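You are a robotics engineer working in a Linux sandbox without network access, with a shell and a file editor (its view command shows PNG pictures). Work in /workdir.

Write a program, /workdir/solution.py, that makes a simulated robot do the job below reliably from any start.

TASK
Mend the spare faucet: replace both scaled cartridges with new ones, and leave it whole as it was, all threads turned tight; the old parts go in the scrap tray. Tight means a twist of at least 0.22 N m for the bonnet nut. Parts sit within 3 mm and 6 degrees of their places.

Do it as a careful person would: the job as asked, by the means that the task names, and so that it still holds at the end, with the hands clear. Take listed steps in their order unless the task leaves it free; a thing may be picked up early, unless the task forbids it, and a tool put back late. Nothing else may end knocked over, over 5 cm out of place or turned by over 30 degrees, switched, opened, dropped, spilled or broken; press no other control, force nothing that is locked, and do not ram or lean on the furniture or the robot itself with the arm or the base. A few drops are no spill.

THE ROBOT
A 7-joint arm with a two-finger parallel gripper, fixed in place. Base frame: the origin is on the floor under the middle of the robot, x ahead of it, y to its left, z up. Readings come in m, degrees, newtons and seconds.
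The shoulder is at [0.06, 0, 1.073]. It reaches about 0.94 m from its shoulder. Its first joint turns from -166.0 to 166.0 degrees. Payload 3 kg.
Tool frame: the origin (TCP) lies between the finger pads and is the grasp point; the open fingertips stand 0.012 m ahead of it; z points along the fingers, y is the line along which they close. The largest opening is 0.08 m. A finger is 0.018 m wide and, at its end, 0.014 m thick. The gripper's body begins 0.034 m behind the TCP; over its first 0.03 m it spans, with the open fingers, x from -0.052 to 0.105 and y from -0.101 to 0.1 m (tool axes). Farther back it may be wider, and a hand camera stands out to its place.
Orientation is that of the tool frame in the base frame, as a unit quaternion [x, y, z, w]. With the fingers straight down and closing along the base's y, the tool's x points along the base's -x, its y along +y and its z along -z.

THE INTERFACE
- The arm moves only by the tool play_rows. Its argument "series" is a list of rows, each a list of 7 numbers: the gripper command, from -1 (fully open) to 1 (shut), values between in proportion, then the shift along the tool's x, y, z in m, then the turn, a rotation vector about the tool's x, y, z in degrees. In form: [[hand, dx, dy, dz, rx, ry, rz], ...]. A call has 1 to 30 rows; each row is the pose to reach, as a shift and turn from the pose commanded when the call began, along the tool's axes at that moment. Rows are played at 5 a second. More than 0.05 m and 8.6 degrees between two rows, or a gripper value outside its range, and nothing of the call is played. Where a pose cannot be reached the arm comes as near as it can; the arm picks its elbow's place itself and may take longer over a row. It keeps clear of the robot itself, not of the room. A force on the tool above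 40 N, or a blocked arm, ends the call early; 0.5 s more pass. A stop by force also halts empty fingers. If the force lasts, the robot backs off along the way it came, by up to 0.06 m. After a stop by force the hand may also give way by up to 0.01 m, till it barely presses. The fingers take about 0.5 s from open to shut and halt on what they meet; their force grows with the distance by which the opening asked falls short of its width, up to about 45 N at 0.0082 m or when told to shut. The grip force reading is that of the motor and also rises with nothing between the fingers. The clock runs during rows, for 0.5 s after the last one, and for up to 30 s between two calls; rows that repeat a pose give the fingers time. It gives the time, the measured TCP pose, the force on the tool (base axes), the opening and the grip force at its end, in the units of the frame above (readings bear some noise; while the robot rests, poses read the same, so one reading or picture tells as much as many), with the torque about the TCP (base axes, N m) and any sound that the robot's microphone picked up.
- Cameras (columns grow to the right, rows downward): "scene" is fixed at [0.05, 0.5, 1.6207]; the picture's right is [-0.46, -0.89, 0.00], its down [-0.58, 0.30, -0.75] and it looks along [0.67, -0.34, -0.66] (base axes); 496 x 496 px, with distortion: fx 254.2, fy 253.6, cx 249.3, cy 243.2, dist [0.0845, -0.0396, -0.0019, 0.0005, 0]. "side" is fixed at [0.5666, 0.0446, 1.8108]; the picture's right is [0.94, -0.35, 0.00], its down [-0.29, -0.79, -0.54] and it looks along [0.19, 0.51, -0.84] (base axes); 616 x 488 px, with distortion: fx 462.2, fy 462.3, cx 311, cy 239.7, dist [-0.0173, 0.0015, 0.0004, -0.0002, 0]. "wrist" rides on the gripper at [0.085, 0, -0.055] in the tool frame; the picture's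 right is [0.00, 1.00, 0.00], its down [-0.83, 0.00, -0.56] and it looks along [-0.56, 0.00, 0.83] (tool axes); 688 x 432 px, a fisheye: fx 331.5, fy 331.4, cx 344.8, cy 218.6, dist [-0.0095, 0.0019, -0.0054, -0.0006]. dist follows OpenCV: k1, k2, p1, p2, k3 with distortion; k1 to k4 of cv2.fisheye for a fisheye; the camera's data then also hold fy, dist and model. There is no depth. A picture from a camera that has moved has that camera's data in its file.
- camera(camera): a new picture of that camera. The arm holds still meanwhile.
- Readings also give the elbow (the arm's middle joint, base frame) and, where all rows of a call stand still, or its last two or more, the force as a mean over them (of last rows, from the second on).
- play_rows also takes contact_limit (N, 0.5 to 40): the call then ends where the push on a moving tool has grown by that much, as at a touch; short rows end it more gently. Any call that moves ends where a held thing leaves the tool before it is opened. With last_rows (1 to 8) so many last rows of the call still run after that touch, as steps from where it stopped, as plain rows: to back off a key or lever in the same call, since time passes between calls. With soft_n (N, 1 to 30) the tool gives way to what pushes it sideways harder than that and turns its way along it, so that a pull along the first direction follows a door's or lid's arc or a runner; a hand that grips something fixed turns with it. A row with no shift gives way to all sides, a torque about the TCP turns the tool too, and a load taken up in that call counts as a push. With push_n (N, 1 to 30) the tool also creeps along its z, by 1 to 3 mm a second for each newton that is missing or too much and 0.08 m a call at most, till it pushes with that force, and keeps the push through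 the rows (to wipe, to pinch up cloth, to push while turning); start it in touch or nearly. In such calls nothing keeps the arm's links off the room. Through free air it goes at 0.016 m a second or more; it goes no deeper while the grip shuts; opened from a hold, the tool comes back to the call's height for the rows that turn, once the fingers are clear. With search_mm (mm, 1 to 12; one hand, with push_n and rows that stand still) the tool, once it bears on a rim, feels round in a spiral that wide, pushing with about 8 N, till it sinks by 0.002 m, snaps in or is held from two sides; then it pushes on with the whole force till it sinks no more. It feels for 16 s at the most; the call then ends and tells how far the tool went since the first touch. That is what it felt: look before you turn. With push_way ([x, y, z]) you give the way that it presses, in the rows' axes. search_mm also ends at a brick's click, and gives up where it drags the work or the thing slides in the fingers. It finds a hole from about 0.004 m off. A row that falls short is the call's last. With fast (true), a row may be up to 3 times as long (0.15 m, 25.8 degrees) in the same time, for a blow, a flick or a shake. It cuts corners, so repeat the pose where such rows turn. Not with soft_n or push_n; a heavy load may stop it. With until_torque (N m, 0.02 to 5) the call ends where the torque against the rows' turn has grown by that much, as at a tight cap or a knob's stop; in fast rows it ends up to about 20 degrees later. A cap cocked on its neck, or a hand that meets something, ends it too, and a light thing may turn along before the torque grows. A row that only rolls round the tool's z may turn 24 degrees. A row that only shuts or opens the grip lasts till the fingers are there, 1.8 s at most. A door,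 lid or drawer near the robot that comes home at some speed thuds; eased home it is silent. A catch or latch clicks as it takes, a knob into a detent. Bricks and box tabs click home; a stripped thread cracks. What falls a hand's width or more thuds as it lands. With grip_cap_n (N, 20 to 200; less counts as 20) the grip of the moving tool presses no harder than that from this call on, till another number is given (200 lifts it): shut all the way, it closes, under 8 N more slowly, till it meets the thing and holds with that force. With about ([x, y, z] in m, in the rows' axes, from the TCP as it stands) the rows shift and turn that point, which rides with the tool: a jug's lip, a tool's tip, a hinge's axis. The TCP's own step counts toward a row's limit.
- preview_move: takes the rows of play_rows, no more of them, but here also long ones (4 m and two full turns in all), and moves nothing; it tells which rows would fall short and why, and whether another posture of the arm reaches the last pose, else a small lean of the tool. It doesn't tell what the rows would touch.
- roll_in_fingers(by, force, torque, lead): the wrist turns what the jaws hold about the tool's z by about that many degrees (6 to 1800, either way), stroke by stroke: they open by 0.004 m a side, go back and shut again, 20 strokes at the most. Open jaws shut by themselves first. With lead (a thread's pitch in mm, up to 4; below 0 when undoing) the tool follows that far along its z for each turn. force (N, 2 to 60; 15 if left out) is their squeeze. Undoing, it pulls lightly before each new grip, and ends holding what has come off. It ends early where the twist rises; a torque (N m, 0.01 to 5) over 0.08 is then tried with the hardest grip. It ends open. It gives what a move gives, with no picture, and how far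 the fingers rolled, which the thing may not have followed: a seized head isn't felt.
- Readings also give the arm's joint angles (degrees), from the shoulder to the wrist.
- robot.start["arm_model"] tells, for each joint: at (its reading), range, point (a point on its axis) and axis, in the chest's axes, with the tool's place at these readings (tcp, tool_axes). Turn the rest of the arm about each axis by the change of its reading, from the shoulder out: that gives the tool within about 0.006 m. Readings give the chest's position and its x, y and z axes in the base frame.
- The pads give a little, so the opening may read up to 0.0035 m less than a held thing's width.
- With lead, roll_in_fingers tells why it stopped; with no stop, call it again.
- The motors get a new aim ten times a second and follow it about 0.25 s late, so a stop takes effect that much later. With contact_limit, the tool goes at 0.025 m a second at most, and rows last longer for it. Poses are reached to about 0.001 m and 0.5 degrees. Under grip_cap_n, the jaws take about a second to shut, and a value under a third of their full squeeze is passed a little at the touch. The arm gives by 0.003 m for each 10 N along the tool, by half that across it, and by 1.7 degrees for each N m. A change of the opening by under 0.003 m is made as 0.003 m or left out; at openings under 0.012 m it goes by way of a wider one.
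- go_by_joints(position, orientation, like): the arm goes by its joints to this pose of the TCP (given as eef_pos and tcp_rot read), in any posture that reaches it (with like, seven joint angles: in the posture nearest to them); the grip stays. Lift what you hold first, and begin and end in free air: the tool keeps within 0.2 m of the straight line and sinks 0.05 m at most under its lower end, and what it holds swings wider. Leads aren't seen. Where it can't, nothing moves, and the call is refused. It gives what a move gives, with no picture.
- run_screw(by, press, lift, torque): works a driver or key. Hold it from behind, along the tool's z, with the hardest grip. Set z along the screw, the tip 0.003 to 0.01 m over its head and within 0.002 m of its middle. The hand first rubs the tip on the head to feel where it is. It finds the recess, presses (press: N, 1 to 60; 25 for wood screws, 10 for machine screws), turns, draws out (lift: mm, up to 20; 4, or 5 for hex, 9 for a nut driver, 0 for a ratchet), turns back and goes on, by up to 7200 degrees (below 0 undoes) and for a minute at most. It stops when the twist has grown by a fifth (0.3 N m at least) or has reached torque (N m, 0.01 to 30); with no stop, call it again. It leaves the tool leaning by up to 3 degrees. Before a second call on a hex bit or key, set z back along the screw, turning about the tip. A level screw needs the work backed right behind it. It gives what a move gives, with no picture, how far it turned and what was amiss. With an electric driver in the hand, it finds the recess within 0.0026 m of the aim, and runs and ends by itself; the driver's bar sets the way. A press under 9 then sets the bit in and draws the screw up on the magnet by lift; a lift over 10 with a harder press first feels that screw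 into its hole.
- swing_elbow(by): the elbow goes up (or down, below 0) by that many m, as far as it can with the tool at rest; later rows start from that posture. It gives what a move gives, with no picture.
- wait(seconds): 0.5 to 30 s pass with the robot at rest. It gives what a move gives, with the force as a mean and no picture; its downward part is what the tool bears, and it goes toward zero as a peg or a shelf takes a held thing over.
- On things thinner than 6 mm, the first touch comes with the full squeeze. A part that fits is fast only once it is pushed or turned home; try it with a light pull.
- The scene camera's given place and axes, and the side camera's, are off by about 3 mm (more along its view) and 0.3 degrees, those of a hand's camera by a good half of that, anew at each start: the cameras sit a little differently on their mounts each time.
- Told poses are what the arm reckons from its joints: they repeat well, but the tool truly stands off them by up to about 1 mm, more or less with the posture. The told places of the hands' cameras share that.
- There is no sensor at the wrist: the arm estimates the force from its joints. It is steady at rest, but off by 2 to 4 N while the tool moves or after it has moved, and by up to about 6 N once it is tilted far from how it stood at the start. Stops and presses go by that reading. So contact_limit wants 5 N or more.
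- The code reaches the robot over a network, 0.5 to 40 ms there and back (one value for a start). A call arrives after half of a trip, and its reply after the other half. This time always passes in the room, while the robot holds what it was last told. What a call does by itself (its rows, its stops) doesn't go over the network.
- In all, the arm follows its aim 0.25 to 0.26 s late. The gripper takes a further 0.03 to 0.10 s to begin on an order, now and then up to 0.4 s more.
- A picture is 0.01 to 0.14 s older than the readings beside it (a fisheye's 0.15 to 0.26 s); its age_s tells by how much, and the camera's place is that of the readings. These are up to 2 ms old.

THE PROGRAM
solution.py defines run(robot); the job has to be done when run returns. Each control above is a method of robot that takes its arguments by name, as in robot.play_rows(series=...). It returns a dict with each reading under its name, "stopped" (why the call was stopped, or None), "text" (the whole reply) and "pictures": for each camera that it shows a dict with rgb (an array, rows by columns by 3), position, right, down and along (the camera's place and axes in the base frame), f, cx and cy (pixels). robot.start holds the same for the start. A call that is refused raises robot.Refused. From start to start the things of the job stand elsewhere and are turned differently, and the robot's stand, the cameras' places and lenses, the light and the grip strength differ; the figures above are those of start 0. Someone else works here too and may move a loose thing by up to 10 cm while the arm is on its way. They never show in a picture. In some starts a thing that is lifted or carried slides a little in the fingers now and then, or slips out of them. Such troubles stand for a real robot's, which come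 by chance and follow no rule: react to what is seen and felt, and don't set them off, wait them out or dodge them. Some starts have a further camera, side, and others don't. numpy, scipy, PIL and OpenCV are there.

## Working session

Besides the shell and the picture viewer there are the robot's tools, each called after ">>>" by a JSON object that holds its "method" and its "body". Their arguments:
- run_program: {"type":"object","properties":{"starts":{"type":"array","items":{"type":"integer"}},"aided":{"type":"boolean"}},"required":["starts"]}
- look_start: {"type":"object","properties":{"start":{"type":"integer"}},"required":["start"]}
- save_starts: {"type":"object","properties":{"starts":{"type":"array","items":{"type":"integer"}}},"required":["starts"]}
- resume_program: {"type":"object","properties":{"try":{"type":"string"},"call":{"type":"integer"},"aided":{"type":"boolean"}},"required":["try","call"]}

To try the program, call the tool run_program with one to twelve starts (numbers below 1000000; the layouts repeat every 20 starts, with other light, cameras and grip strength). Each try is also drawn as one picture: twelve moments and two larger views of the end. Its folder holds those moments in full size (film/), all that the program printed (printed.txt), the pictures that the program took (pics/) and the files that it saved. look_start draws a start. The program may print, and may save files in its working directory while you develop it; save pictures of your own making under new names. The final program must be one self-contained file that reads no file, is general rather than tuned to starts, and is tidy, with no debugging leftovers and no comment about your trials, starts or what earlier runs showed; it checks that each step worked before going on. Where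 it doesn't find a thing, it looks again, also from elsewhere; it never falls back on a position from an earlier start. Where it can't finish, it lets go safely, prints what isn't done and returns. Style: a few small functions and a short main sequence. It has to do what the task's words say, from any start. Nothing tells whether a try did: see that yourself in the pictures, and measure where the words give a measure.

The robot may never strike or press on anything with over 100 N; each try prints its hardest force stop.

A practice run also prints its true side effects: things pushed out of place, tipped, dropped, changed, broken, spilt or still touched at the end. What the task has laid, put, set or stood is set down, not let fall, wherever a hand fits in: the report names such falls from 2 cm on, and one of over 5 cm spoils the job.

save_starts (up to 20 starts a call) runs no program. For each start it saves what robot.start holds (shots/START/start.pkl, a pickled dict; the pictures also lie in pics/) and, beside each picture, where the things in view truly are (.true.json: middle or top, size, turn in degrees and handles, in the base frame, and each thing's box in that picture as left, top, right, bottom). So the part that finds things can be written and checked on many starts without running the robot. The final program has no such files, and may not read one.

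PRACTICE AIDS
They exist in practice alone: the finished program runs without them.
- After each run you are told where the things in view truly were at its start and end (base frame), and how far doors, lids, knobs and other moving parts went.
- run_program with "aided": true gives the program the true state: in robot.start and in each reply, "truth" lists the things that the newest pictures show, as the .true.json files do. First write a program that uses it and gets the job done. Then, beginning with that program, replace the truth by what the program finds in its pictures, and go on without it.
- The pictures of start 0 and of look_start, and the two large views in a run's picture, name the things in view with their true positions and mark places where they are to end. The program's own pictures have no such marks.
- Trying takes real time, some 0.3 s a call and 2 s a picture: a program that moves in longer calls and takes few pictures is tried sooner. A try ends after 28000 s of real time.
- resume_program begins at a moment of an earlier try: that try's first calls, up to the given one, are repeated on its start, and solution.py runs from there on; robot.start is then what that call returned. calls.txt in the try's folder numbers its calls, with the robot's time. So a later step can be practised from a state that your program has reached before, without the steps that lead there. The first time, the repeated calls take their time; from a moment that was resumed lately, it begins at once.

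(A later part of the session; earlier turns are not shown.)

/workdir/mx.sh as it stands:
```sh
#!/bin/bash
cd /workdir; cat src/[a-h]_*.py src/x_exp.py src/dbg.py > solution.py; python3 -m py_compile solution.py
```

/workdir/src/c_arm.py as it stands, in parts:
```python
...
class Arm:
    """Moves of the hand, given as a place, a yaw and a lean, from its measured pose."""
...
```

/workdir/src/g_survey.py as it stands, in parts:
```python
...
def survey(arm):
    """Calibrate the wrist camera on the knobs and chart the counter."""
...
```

```bash
cd /workdir && cat src/f_bench.py src/g_survey.py
```

```text
# ------------------------------------------------------ room for the hand

MARGINS = (0.002, 0.006, 0.011, 0.018)


def box(x, y, z):
    """Points on the faces of a box, given in mm."""
    points = grid(*[np.linspace(low, high, int(np.ceil((high - low) / step)) + 1)
                    for (low, high), step in zip((x, y, z), (9, 9, 20))])
    return MM * points[((points == points.min(0)) | (points == points.max(0))).any(1)]


def ball(radius, count):
    """Points on the lower half of a ball."""
    down, turn = np.arange(0.5, count) / count, 2.4 * np.arange(count)
    out = np.sqrt(1 - down ** 2)
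    return radius * np.c_[out * np.cos(turn), out * np.sin(turn), -down]


HAND = np.vstack([box((-22, 22), (-102, 102), (-54, -34)), box((-32, 32), (-102, 102), (-90, -62)),
                  box((-54, -20), (-25, 25), (-100, -40)), box((68, 108), (-18, 18), (-88, -46)),
                  *[ball(0.055, 60) * [1, 1, -1] - z * UP for z in (0.14, 0.18, 0.22)]])


def hand_points(at, yaw, lean, opening):
    """Points on the fingers, the hand, the wrist and the forearm, for many poses."""
    half = opening / 2 / MM
    finger = np.vstack([box((-10, 10), (half, half + 14), (-8, 12)), box((-10, 10), (half, half + 26), (-34, -16))])
    axes = hand_axes(yaw, lean)
    hand = at[:, None] + np.vstack([HAND, finger, finger * [1, -1, 1]]) @ np.swapaxes(axes, 1, 2)
    joint = wrist(at, axes)[:, None]
    arm = [joint + back * unit(SHOULDER - joint) + ball(0.065, 50) for back in (0, 0.06, 0.12, 0.18)]
    return np.concatenate([hand, *arm], 1)


def reachable(at, yaw, lean):
    return (slack(at, yaw, lean) > 0.004) & (np.abs(yaw - bearing(at) - 47) < 138)


@dataclass(eq=False)
class Part:
    shape: Shape
    foot: np.ndarray
    yaw: float = None       # of the hand that last held it there

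    @property
    def bar(self):
        return self.foot, self.foot, self.shape.radius, self.foot[2] + self.shape.length


class Bench:
    """What stands on the counter, and where."""

    def __init__(self, feet):
        self.floor = feet[0, 2] - KNOB.seat * MM
        self.parts = [Part(shape, np.r_[foot[:2], self.floor + shape.seat * MM])
                      for foot, trim in zip(feet, TRIMS) for shape in (BOSS, OLD, NUT, trim)]
        self.valves = [part for part in self.parts if part.shape is BOSS]

    def chart(self, high_views, views):
        """Chart everything else, and find the new cartridges."""
        faucet = relief(self.bars(self.parts)) > 0
        away = depth_inside(~faucet)
        self.bare = bare_chart(views, self.floor, (away > 0.005) & (away < 0.05))
        self.tray = tray_chart(high_views, self.floor)
        near = (away > 0.005) & (away < 0.3) & (np.linalg.norm(PLACES - SHOULDER[:2], axis=2) < 0.96)
        places = PLACES[::2, ::2][near[::2, ::2]]
        found = standing_in_all(NEW, high_views, places, self.floor + 0.003)
        say('cartridges', *[np.r_[m, f] for m, f in found])
        self.parts += [Part(NEW, foot) for match, foot in found[:2]]
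        known = depth_inside(relief(self.bars(self.parts)) == 0) < 0.012
        self.clutter = np.where(known, 0, clutter_chart(high_views, self.floor)) + self.floor

    def stack(self, place):
        """The parts at one place, from the bottom up."""
        return [part for part in self.parts if np.linalg.norm((part.foot - place)[:2]) < 0.006]

    def bars(self, parts):
        """The faucet's board, deck and spout, and the given parts."""
        cold, hot = (valve.foot for valve in self.valves)
        along, middle = unit(hot - cold), (hot + cold) / 2
        back = np.cross(along, UP)
        board = [(middle + b * back - 0.114 * along, middle + b * back + 0.114 * along, 0.012, self.floor + 0.03)
                 for b in np.linspace(-0.05, 0.038, 6)]
        return [*board, (cold, hot, 0.03, self.floor + 0.046), (middle, middle, 0.02, self.floor + 0.075),
                (middle, middle - 0.105 * back, 0.013, self.floor + 0.118), *[part.bar for part in parts]]

    def heights(self, but=None):
        """The height of everything, leaving out the parts at one place."""
        spared = [] if but is None else self.stack(but)
        return np.maximum(self.clutter, relief(self.bars([part for part in self.parts if part not in spared])))

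    def room(self, poses, opening, but=None):
        """For each (x, y, z, yaw, lean), how many of the margins the hand keeps; 0 if it is out of reach."""
        heights = self.heights(but)
        charts = [cv2.dilate(heights, disc(margin)) + 0.003 for margin in MARGINS]
        room = np.zeros(len(poses), int)
        tried = np.flatnonzero(reachable(poses[:, :3], poses[:, 3], poses[:, 4]))
        for some in np.array_split(tried, len(tried) // 200 + 1):
            points = hand_points(poses[some, :3], poses[some, 3], poses[some, 4], opening)
            i, j = cells(points)
            room[some] = sum((points[..., 2] > chart[i, j]).all(1) for chart in charts)
        return room

    def grip_for(self, part):
        """The yaw and lean with which the hand gets at a part best."""
        shape = part.shape
        at = part.foot + shape.grip * MM * UP
        usual = bearing(at) if part.yaw is None else part.yaw
        turns = grid(usual + span(280, 5), [0, *range(-20, 0, 5), *range(5, 55, 5)])
        turns = turns[reachable(at + 0.085 * UP, *turns.T)]
        room = self.room(np.c_[np.tile(at, (len(turns), 1)), turns], shape.opening, but=part.foot)
        if not room.any():
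            raise Trouble(f"the hand has no room at the {shape.name}")
        merit = np.minimum(room, 3.3) - np.abs(turns[:, 1]) / 10 - (turns[:, 1] != 0) - np.abs(turns[:, 0] - usual) / 150
        say('grip', shape.name, turns[np.where(room, merit, -99).argmax()], room[np.where(room, merit, -99).argmax()])
        return turns[np.where(room, merit, -99).argmax()]

    def stroke_for(self, nut):
        """The lowest yaw and the angle of the widest stroke in which the hand keeps clear."""
        at = nut.foot + NUT.grip * MM * UP
        yaws = bearing(at) + np.arange(-90, 186, 3)
        room = self.room(np.c_[np.tile(at, (len(yaws), 1)), yaws, 0 * yaws], NUT.opening, but=nut.foot)
        for angle in range(84, 20, -3):
            least = np.lib.stride_tricks.sliding_window_view(room, angle // 3 + 1).min(1)
            if least.max() >= (2 if angle > 40 else 1):
                return yaws[least.argmax()], angle
        raise Trouble("the hand has no room to turn the nut")

    def free(self):
        """The bare counter."""
        things = cv2.erode(self.clutter, disc(0.005)) > self.floor + 0.012
        return self.bare & ~things & (relief(self.bars(self.parts)) == 0)

    def spot_for(self, shape, free, height, near, yaw, lean):
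        """A free place for a part, near another, and the yaw with which the hand can set it there."""
        spare = (depth_inside(free) - shape.radius)[::3, ::3]
        places = PLACES[::3, ::3][spare > 0.003]
        merit = 110 * np.minimum(spare[spare > 0.003], 0.02) - 14 * np.linalg.norm(places - near[:2], axis=1)
        picks, yaws = grid(np.argsort(-merit)[:400], yaw + span(270, 15)).T
        picks = picks.astype(int)
        poses = np.c_[places[picks], np.tile([height + shape.grip * MM, 0, lean], (len(picks), 1))] + np.outer(yaws, [0, 0, 0, 1, 0])
        room = self.room(poses, shape.opening) * reachable(poses[:, :3] + 0.08 * UP, yaws, 0)
        if not room.any():
            raise Trouble(f"there is no free place for the {shape.name}")
        best = np.where(room, merit[picks] + np.array([0, 0, 1.2, 1.8, 2])[room] - np.abs(yaws - yaw) / 150, -99).argmax()
        say('spot', shape.name, poses[best], 'room', room[best], 'spare', spare[spare > 0.003][picks[best]])
        return np.r_[poses[best, :2], height], yaws[best]


# --------------------------------------------------------------- the survey

# Along the faucet, behind it and above its knobs (m), and the yaw from square to it.
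HIGH_VANTAGES = [(a, -0.13 + 0.06 * (i % 2), 0.24, 0) for i, a in enumerate(np.linspace(-0.22, 0.13, 8))]
LOW_VANTAGES = [(0.02, -0.02, 0.1, 0), (-0.1, -0.02, 0.1, 90), (-0.03, -0.02, 0.1, 180), (-0.03, -0.03, 0.1, 135)]


def first_sight(arm):
    """Roughly where the knobs are; looks from other places until they show."""
    views = [View(picture) for picture in arm.robot.start["pictures"].values()]
    for turn in (35, 10, 60, -20, -50, None):
        feet, match = find_knobs(views)
        if match > 0.4:
            return feet
        if turn is not None:
            arm.move(SHOULDER + 0.45 * -hand_axes(turn)[:, 0] + 0.17 * UP, turn, 0)
            views = [arm.look(), arm.look("scene")]
    raise Trouble("the faucet is nowhere to be seen")


def look_around(arm, feet, vantages):
    along = unit(feet[1] - feet[0])
    back = np.cross(along, UP)
    views = []
    for a, b, height, turn in vantages:
        yaw = np.degrees(np.arctan2(back[1], back[0])) + turn
        arm.move(within_reach(feet.mean(0) + a * along + b * back + (KNOB_HEIGHT + height) * UP, yaw), yaw, 0)
        views.append(arm.look())
    return views


def feel_top(arm, place, force):
    """Press the shut fingers on a place from where they hover; gives the height at which they bear."""
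    start = arm.at
    arm.grip(0)
    arm.settle(np.r_[place[:2], start[2]], arm.yaw, 0)
    touched = arm.go(place - 0.008 * UP, contact_limit=6)
    if touched and force > 6:
        arm.go(arm.at - 0.02 * UP, step=0.001, contact_limit=force - 6)
    height = arm.at[2] - FINGERTIP
    arm.move(np.r_[place[:2], start[2]])
    if not touched:
        raise Trouble("the fingers felt nothing where a part should be")
    return height


def survey(arm):
    """Calibrate the wrist camera on the knobs and chart the counter."""
    feet = first_sight(arm)
    high = look_around(arm, feet, HIGH_VANTAGES)
    feet, _ = find_knobs(high[3:6])
    views = high + look_around(arm, feet, LOW_VANTAGES)
    _, feet = calibrate(views, feet)
    top = feet[0] + KNOB_HEIGHT * UP
    arm.move(top + 0.05 * UP)
    arm.mount, feet = calibrate(views, feet, feel_top(arm, top, 6) - KNOB_HEIGHT)
    say('mount', arm.mount * 1000, feet, terr(KNOBS[0], feet[0]), terr(KNOBS[1], feet[1]))
    bench = Bench(feet)
    bench.chart(high, views)
    globals()['KEEP'] = dict(mount=arm.mount, feet=feet, clutter=bench.clutter.astype(np.float16), bare=bench.bare, tray=bench.tray, new=[p.foot for p in bench.parts[8:]])  # DBG
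    return bench
```

```bash
cd /workdir && cat src/h_fitter.py src/i_main.py src/dbg.py
```

```text
# ----------------------------------------------------------------- handling

HOVER = 0.028


class Fitter:
    """Takes parts, carries them and puts them down or on."""

    def __init__(self, arm, bench):
        self.arm, self.bench = arm, bench
        self.held = None        # the part in the hand, its foot in the tool's axes and the lean that rights it
        self.hang, self.lean = np.zeros(3), 0.0

    def height_over(self, path, heights):
        """The lowest height of the hand at which it and its load clear everything along a path."""
        steps = np.vstack([np.linspace(a, b, 25) for a, b in zip(path, path[1:])]) * [1, 1, 0, 1, 1]
        points = hand_points(steps[:, :3], steps[:, 3], steps[:, 4], self.arm.width)
        if self.held:
            load = self.hang + ball(self.held.shape.radius, 40) * [1, 1, 0]
            points = np.hstack([points, steps[:, None, :3] + load @ np.swapaxes(hand_axes(*steps[:, 3:].T), 1, 2)])
        return (heights[cells(points)] - points[..., 2]).max() + 0.015

    def travel(self, at, yaw, lean):
        """Up, across and down, turning the hand where that needs the least height."""
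        start, end = self.arm.pose, np.r_[at, yaw, lean]
        heights = cv2.dilate(self.bench.heights(), disc(0.008))
        middle = (start + end) / 2
        inward = np.r_[0.1 * unit((SHOULDER - middle[:3]) * [1, 1, 0]), 0, 0]
        turn_first, turn_last = np.r_[start[:3], end[3:]], np.r_[end[:3], start[3:]]
        routes = [[], [turn_first], [turn_last]]
        routes += [[np.r_[(p + inward)[:3], start[3:]], np.r_[(p + inward)[:3], end[3:]]] for p in (start, end)]
        best = None
        for vias in routes:
            height = max(self.height_over([start, *vias, end], heights), min(start[2], end[2]))
            path = [np.r_[p[:2], height, p[3:]] for p in (start, *vias, end)]
            short = -min(0, *[slack(p[:3], *p[3:]) - 0.004 for p in path])
            cost = height + 0.02 * len(vias) + 5 * short
            if best is None or cost < best[0]:
                best = cost, path
        path = best[1]
        path[0][2], path[-1][2] = max(path[0][2], start[2]), max(path[-1][2], end[2])
        for *at, yaw, lean in (*path, end):
            at = within_reach(np.array(at), yaw, lean)
            if not self.arm.is_at(at, yaw, lean, 0.003):
                self.arm.move(at, yaw, lean)

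    def locate(self, part, view):
        """Correct the place of a part and those stacked with it; gives by how much."""
        foot, match = standing(part.shape, view, part.foot, 0.015)
        say('see', part.shape.name, foot, 'moved', (foot - part.foot) * 1000, 'match', match, terr(part.shape, foot))
        if match < 0.12:
            raise Trouble(f"the {part.shape.name} is not where it was")
        shift = foot - part.foot
        for other in self.bench.stack(part.foot):
            other.foot = other.foot + shift
        return np.linalg.norm(shift)

    def grasp(self, part, turn=None):
        """Look at a part from close by, and shut the fingers on it."""
        arm, shape = self.arm, part.shape
        SPY.tag = 'grasp ' + shape.name  # DBG
        arm.grip(shape.opening)
        for _ in range(3):
            yaw, lean = turn or self.bench.grip_for(part)
            top = max(other.bar[3] for other in self.bench.stack(part.foot))
            self.travel(np.r_[part.foot[:2], top + HOVER], yaw, lean)
            if self.locate(part, arm.look()) < 0.005:
                break
        at = part.foot + shape.grip * MM * UP
        arm.settle(np.r_[at[:2], arm.at[2] - 0.008], yaw, lean)
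        arm.go(at, yaw, lean, contact_limit=8)
        if arm.at[2] > at[2] + 0.003:
            raise Trouble(f"the fingers did not get down to the {shape.name}")
        arm.grip(0)
        if abs(arm.width - shape.width * MM) > 0.004:
            raise Trouble(f"the fingers missed the {shape.name}")
        self.held, self.lean, part.yaw = part, arm.lean, yaw
        self.hang = (part.foot - arm.at) @ arm.axes * [1, 0, 1]
        self.bench.parts.remove(part)

    def check_hold(self):
        """See how the part hangs in the fingers; gives the picture."""
        view = self.arm.look()
        hang, lean, match = hanging(self.held.shape, view, self.arm.at, self.arm.axes, self.lean)
        say('nominal', self.hang * 1000, terr(self.held.shape, self.arm.at + self.arm.axes @ self.hang))
        if np.linalg.norm(hang - self.hang) > 0.004 or abs(lean - self.lean) > 6:
            say('SLID')
            self.hang, self.lean = hang, lean
        return view

    def lift(self):
        """Draw the held part straight up, clear of what it sat on."""
        arm, part = self.arm, self.held
        SPY.tag = 'lift ' + part.shape.name  # DBG
        top = max([part.foot[2] + 0.016, *[other.bar[3] for other in self.bench.stack(part.foot)]])
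        end = arm.at + (top + 0.012 - part.foot[2]) * UP
        for _ in range(4): arm.go(arm.at + 0.002 * UP)  # DBG
        if arm.go(arm.at + 0.012 * UP, contact_limit=35):
            raise Trouble(f"the {part.shape.name} is stuck")
        arm.move(end)
        self.check_hold()

    def over(self, foot, yaw):
        """The hand's pose that has the held part upright with its foot at a place."""
        return foot - hand_axes(yaw, self.lean) @ self.hang, yaw, self.lean

    def lower(self, foot, yaw, force):
        """Go down until the held part bears; gives how far its foot is above the place."""
        arm = self.arm
        at, _, lean = self.over(foot, yaw)
        arm.settle(np.r_[at[:2], arm.at[2] - 0.012], yaw, lean)
        for _ in range(3):
            before = arm.at[2]
            arm.go(at - 0.008 * UP, yaw, lean, contact_limit=force)
            if arm.at[2] < at[2] + 0.003 or arm.at[2] > before - 0.001 or arm.reply["wrist_force"][2] > force / 2:
                break
        say('gap', (arm.at - at) * 1000)
        return arm.at[2] - at[2]

    def release(self, foot):
        arm, part = self.arm, self.held
        arm.grip(part.shape.opening)
        part.foot, part.yaw, self.held = foot, arm.yaw, None
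        self.bench.parts.append(part)
        arm.move(np.r_[arm.at[:2], max(other.bar[3] for other in self.bench.stack(foot)) + HOVER])

    def set_down(self, free, height, near):
        shape = self.held.shape
        SPY.tag = 'set ' + shape.name  # DBG
        foot, yaw = self.bench.spot_for(shape, free, height, near, self.arm.yaw, self.lean)
        self.travel(*self.over(foot + (HOVER + 0.005) * UP, yaw))
        self.check_hold()
        if abs(self.lower(foot, yaw, 5)) > 0.006:
            raise Trouble(f"the {shape.name} did not get down to the counter")
        self.release(foot)

    def park(self, near):
        self.set_down(self.bench.free(), self.bench.floor, near)

    def scrap(self):
        bench = self.bench
        SPY.tag = 'tray'  # DBG
        middle = np.r_[PLACES[bench.tray].mean(0), bench.floor]
        self.travel(*self.over(middle + 0.09 * UP, self.arm.yaw))
        bench.tray = tray_chart([self.arm.look()], bench.floor)
        middle = np.r_[PLACES[bench.tray].mean(0), bench.floor]
        say('tray', middle, bench.tray.sum() * CELL ** 2, [t['centre'] for t in true('scrap')])
        inside = (depth_inside(bench.tray) > 0.006) & (relief([part.bar for part in bench.parts]) == 0)
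        self.set_down(inside, bench.floor + 0.004, middle)

    def offer(self, valve, yaw, force, play):
        """Bring the held part over a valve and lower it on, until it is within some play of its seat."""
        shape = self.held.shape
        SPY.tag = 'offer ' + shape.name  # DBG
        for nudge in (0, 0, 0.0015, -0.0015, 0.003, -0.003):
            stack = self.bench.stack(valve.foot)
            hover = np.r_[valve.foot[:2], max(part.bar[3] for part in stack) + HOVER]
            self.travel(*self.over(hover, yaw))
            self.locate(stack[-1], self.check_hold())
            seat = np.r_[valve.foot[:2], self.bench.floor + shape.seat * MM]
            if self.lower(seat + nudge * hand_axes(yaw)[:, 0], yaw, force) < play:
                return seat
        raise Trouble(f"the {shape.name} does not go on")

    def regrip(self, angle):
        """Let go of the nut, turn the hand, and take the nut again."""
        self.arm.grip(NUT.opening - 0.004)
        self.arm.roll(angle)
        self.arm.grip(0)

    def unscrew(self, nut):
        """Undo the nut stroke by stroke, until it follows a light pull."""
        arm = self.arm
        yaw, angle = self.bench.stroke_for(nut)
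        say('stroke', yaw, angle)
        self.grasp(nut, (yaw, 0))
        SPY.tag = 'unscrew'  # DBG
        for turned in range(angle, 1800, angle):
            arm.roll(-angle, -angle * PITCH, step=7 if turned == angle else 22)
            if turned > 900:
                height = arm.at[2]
                arm.roll(0.1, -0.004)
                if arm.at[2] > height + 0.003:
                    return
                arm.roll(-0.1, 0.004)
            self.regrip(angle)
        raise Trouble("the nut does not come off")

    def screw_on(self, valve):
        """Set the held nut on its thread, run it down and tighten it."""
        arm = self.arm
        yaw, angle = self.bench.stroke_for(Part(NUT, valve.foot + (NUT.seat - BOSS.seat) * MM * UP))
        seat = self.offer(valve, yaw + angle, 6, 0.0085)
        SPY.tag = 'screw'  # DBG
        turned = 0
        while turned < 1800:
            start = arm.yaw
            tight = arm.roll(angle, angle * PITCH, step=22 if turned + angle < 950 else 5, until_torque=0.25)
            turned += start - arm.yaw
            if tight:
                break
            self.regrip(-angle)
        say('turned', turned, arm.reply['moment'])
        for _ in range(8):
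            if abs(arm.reply["moment"][2]) > 0.45:
                break
            arm.roll(2)
        self.release(seat)


def mend(fitter, valve):
    bench, arm = fitter.bench, fitter.arm
    _, old, nut, trim = bench.stack(valve.foot)
    yaws = {}
    for part in (trim,):
        fitter.grasp(part); yaws[part] = part.yaw
        fitter.lift(); fitter.park(valve.foot)
    fitter.unscrew(nut); fitter.lift(); fitter.park(valve.foot)
    fitter.grasp(old); yaws[old] = old.yaw
    fitter.lift(); fitter.scrap()
    spares = [p for p in bench.parts if p.shape is NEW and len(bench.stack(p.foot)) == 1]
    new = max(spares, key=lambda p: p.foot[1])
    fitter.grasp(new); fitter.lift()
    if abs(fitter.lean) > 4:
        fitter.park(valve.foot); fitter.grasp(new); fitter.lift()
    seat = fitter.offer(valve, yaws[old], 8, 0.016)
    SPY.tag = 'push'
    arm.go(fitter.over(seat - 0.012 * UP, arm.yaw)[0], step=0.001, contact_limit=24)
    fitter.release(seat)
    say('stem top', feel_top(arm, seat + NEW.length * UP, 32) - seat[2] - NEW.length)
    fitter.grasp(nut); fitter.lift(); fitter.screw_on(valve)
    fitter.grasp(trim); fitter.lift()
    fitter.release(fitter.offer(valve, yaws[trim], 15, 0.003))
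    say('knob top', feel_top(arm, trim.foot + 0.079 * UP, 30) - trim.foot[2] - 0.079)


def run(robot):
    arm = Arm(robot)
    bench = survey(arm)
    fitter = Fitter(arm, bench)
    try:
        for valve in bench.valves[::-1]:
            mend(fitter, valve)
        arm.move(within_reach(arm.at + 0.1 * UP, arm.yaw))
        print('done')
    except Trouble as trouble:
        print('TROUBLE', SPY.tag, trouble); say('TROUBLE', trouble)
        SPY.tag = 'after'
        arm.look(); arm.grip(0.08)
        arm.go(within_reach(np.r_[arm.at[:2], 1.1], arm.yaw), lean=0)
        feet = np.array([v.foot + 0.045 * UP for v in bench.valves])
        look_around(arm, feet, HIGH_VANTAGES[::-1])


# ---- development harness
import pickle, time as _time, traceback
class Spy:
    def __init__(s, robot):
        s._r = robot; s.start = robot.start; s.Refused = robot.Refused; s.shots = []; s.tag = ''; s.truth = robot.start.get('truth', []); s.n = 0; s.last = robot.start
    def camera(s, camera):
        r = s._r.camera(camera=camera); s.n += 1; s.truth = r.get('truth', [])
        s.shots.append(dict(camera=camera, tag=s.tag, call=s.n, truth=s.truth, at=s.last['eef_pos'], rot=s.last['tcp_rot'], width=s.last['grip_width'], time=s.last['time']))
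        return r
    def play_rows(s, **kw):
        r = s._r.play_rows(**kw); s.n += 1; s.last = r
        skip = ('stops so far','time','eef_pos','tcp_rot','wrist_force','moment','grip_width','gripper_force','joint','elbow','chest','mean force')
        extra = ' | '.join(l for l in r['text'].split('\n') if not l.startswith(skip))
        extra = extra.replace("; the commanded pose now lies on the row's line, as far along as the tool got", '').replace('the force on the tool changed by as much as was asked', 'TOUCH')
        ax = Rotation.from_quat(r['tcp_rot']).as_matrix()
        s.log.write(f"{s.n} [{r['time']:.1f}] {s.tag} n={len(kw['series'])} { {k: v for k, v in kw.items() if k != 'series'} or ''} p={r['eef_pos']} yaw={np.degrees(np.arctan2(-ax[0,1], ax[1,1])):.1f} lean={np.degrees(np.arctan2(ax[2,0], -ax[2,2])):.1f} F={r['wrist_force']} Mz={r['moment'][2]} w={r['grip_width']} gf={r['gripper_force']} q4={r['joint angles'][3]} q7={r['joint angles'][6]} {extra}\n")
        return r
    def __getattr__(s, k):
        return getattr(s._r, k)
SPY = None
def say(*a):
    line = f"#{SPY.n} [{SPY.last['time']:.0f}] " + ' '.join(str(np.round(np.array(x, float), 4).tolist()) if isinstance(x, (np.ndarray, float, np.floating)) else str(x) for x in a)
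    SPY.log.write('   ' + line + '\n'); SPY.log.flush()
def true(name):
    return [t for t in SPY.truth if name in t['name'] and 'centre' in t]
def terr(shape, foot):
    key = {'new cartridge': 'brass', 'valve body': 'XX'}.get(shape.name, shape.name)
    if 'and sleeve' in key: key = key[:-11]; foot = foot + 0.045 * UP
    ts = true(key)
    if not ts: return ''
    h = .034 if 'knob' in key else shape.length
    t = min(ts, key=lambda t: np.linalg.norm(np.array(t['centre']) - foot))
    return f"ERR {np.round((foot + h / 2 * UP - t['centre']) * 1000, 1).tolist()} tilt {t.get('tilt')}"
_run = run
def run(robot):
    global SPY
    SPY = Spy(robot); SPY.log = open('log.txt', 'w'); t0 = _time.process_time()
    try: _run(SPY)
    except Exception: print(traceback.format_exc()[-420:]); SPY.log.write(traceback.format_exc())
    SPY.log.close(); pickle.dump(globals().get('KEEP'), open('keep.pkl', 'wb')); pickle.dump(SPY.shots, open('shots.pkl', 'wb')); print('cpu', round(_time.process_time() - t0))
```

```bash
cd /workdir && ls runs | tail -20 && cat kb.py off.py lg.py truth.py | head -120 && cat src/x_survey.py src/x_exp.py
```

```text
014_start18
015_start18
016_start18
017_start18
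018_start18
020_start11
021_start13
021_start2
021_start7
021_start8
022_start11
022_start13
022_start7
022_start8
023_start18
024_start18
025_start18
026_start1
026_start11
026_start18
from off import *
exec(src('a_head','b_vision','c_arm','d_stereo','e_chart','f_bench'))
np.set_printoptions(suppress=True,linewidth=200,precision=4)
say=print
def bench(d):
    K=pickle.load(open(f'runs/{d}/keep.pkl','rb')); b=Bench(K['feet']); b.clutter=K['clutter'].astype(np.float32); b.bare=K['bare']; b.tray=K['tray']; b.parts+=[Part(NEW,f) for f in K['new']]; return b
def draw(b,sc=2.4):
    H=b.heights()-b.floor; mid=(b.valves[0].foot+b.valves[1].foot)/2
    c=cv2.applyColorMap(np.clip(H/0.2*255,0,255).astype(np.uint8),cv2.COLORMAP_TURBO); c[H<2e-3]=0; c[b.free()&(H<2e-3)]=70
    i,j=cells(mid); sl=np.s_[max(0,i-70):i+100,j-130:j+150]
    return cv2.resize(c[sl][::-1,::-1],None,fx=sc,fy=sc,interpolation=cv2.INTER_NEAREST)
if __name__=='__main__':
    cv2.imwrite('v/a.png',np.hstack([draw(bench(d),2) for d in sys.argv[1:]]))
import glob,pickle,json,time,sys,os
from geo import load
def src(*names): return ''.join(open(f'/workdir/src/{n}.py').read() for n in names)
def shots(d):
    S=pickle.load(open(d+'/shots.pkl','rb')); fs=[f for f in sorted(glob.glob(d+'/pics/*.png'),key=lambda f:int(os.path.basename(f).split('_')[0])) if not os.path.basename(f).startswith('000')]
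    assert len(fs)==len(S),(len(fs),len(S))
    for s,f in zip(S,fs): s['file']=f
    return S
def tr(s,name): return [t for t in s['truth'] if name in t['name'] and 'centre' in t]
import sys,re
# lg.py dir [from to] : condensed log; with range prints all lines
d=sys.argv[1]; L=open(f'runs/{d}/log.txt').read().split('\n')
def num(l):
    m=re.match(r'\s*#?(\d+) ',l); return int(m.group(1)) if m else -1
def short(l):
    l=re.sub(r'stops so far[^|]*','',l); l=re.sub(r"\{'contact_limit': (\d+)\}",r'L\1',l); l=re.sub(r' q4=\S+ q7=\S+','',l); l=l.replace(', ',',').replace('stopped in row','stop').replace('knob and sleeve','trim').replace(' cartridge','').replace('tilt ','t')
    l=re.sub(r'(-?\d+\.\d\d)\d+(?=[,\]]| )',lambda m:m.group(0) if abs(float(m.group(0)))<1.3 and 'hang' not in l and 'nominal' not in l else m.group(1)[:-1],l)
    return l.strip()[:190]
if len(sys.argv)>3:
    for l in L:
        if int(sys.argv[2])<=num(l)<=int(sys.argv[3]): print(short(l))
else:
    pat=sys.argv[2] if len(sys.argv)>2 else r'TROUBLE|SLID|left the|Error'
    for l in L:
        if re.search(pat,l): print(short(l))
import json,glob,numpy as np
def things(s):
    th={}
    for f in glob.glob(f'shots/{s}/pics/*.true.json'):
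        for t in json.load(open(f))['things']:
            if 'centre' in t: th[(t['name'],tuple(t['centre']))]=t
    return list(th.values())
if __name__=='__main__':
  for s in range(20):
    o=[]; th=things(s)
    for n in ['cold knob','hot knob','brass','scrap','spare','salt']:
        for t in th:
            c=t['centre']
            if n in t['name']: o.append(f"{n[:4]} {c[0]:.3f},{c[1]:.3f}"+(f"{'H' if c[2]>0.897 else ''} r{np.hypot(c[0]-.06,c[1]):.2f}" if n=='brass' else '')+(f" y{t['yaw']:.0f}" if n in('scrap','spare') else ''))
    print(s,' | '.join(o), [t['name'] for t in th if not any(n in t['name'] for n in ['knob','brass','scrap','spare','sleeve','salt'])])

VANTAGES = [(a, -0.13 + 0.06 * (i % 2), 0.24, 0) for i, a in enumerate(np.linspace(-0.22, 0.13, 8))] + [(0.02, -0.02, 0.10, 0), (-0.10, -0.02, 0.10, 90), (-0.03, -0.02, 0.10, 180), (0.02, -0.03, 0.11, 215)]
def run(robot):
    arm = Arm(robot)
    feet, score = find_knobs([View(p) for p in robot.start['pictures'].values()])
    say(feet, score)
    mid = feet.mean(0) + KNOB.length * UP; along = unit(feet[1] - feet[0]); back = np.cross(along, UP)
    base = np.degrees(np.arctan2(back[1], back[0]))
    for a, b, h, yaw in VANTAGES:
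        arm.move(within_reach(mid + a * along + b * back + h * UP, base + yaw), base + yaw, 0)
        arm.look()
    arm.grip(0)
    k = np.array(true('cold knob')[0]['centre'])
    arm.move(k + 0.08 * UP, 90, 0); arm.look(); arm.go(k + 0.01 * UP, contact_limit=5); say('touch', arm.at); arm.move(k + 0.1 * UP)

def tt(arm, tag):
    arm.look('side')
    say(tag, arm.at, arm.reply['wrist_force'], [(t['name'][:9], t['centre'], t.get('tilt'), t['yaw']) for t in SPY.truth if 'centre' in t and ('hot knob' in t['name'] or 'sleeve' in t['name'] and t['centre'][1] > 0.35)])
def run(robot):
    arm = Arm(robot); arm.order = 1.0
    tt(arm, 'start')
    arm.go(arm.at + 0.06 * UP); tt(arm, 'up')
    arm.roll(-40); tt(arm, 'roll')
    arm.go(arm.at, lean=40); tt(arm, 'lean'); arm.look()
    arm.go(arm.at + [-0.03, 0, 0.0]); tt(arm, 'moved')
```

View /workdir/start0/pics/000_scene.png

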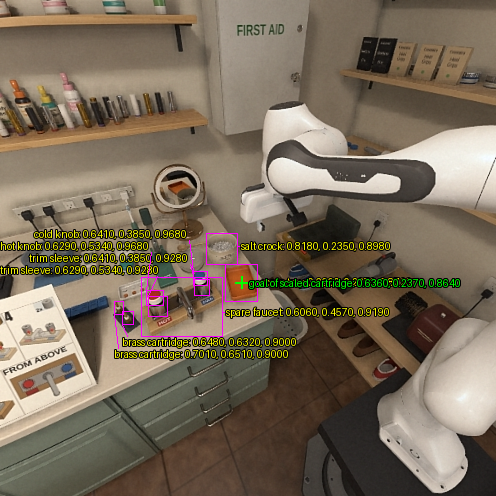

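View /workdir/start0/pics/000_wrist.png

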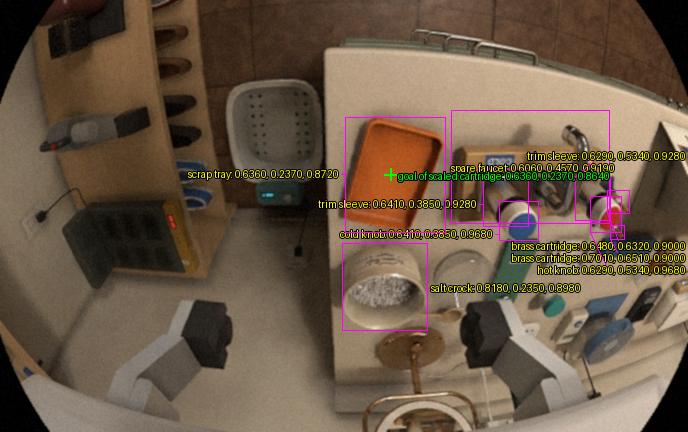

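View /workdir/start0/pics/000_side.png

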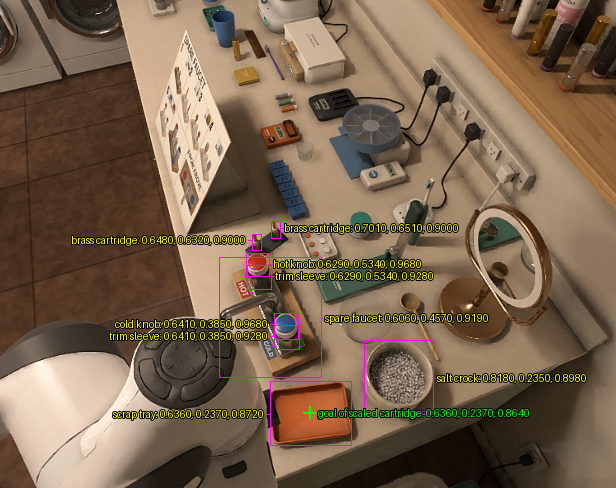

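```bash
cd /workdir && cat > src/x_exp.py <<'E'

def run(robot):
    arm = Arm(robot)
    bench = survey(arm)
E
./mx.sh
```

```text
(no output)
```

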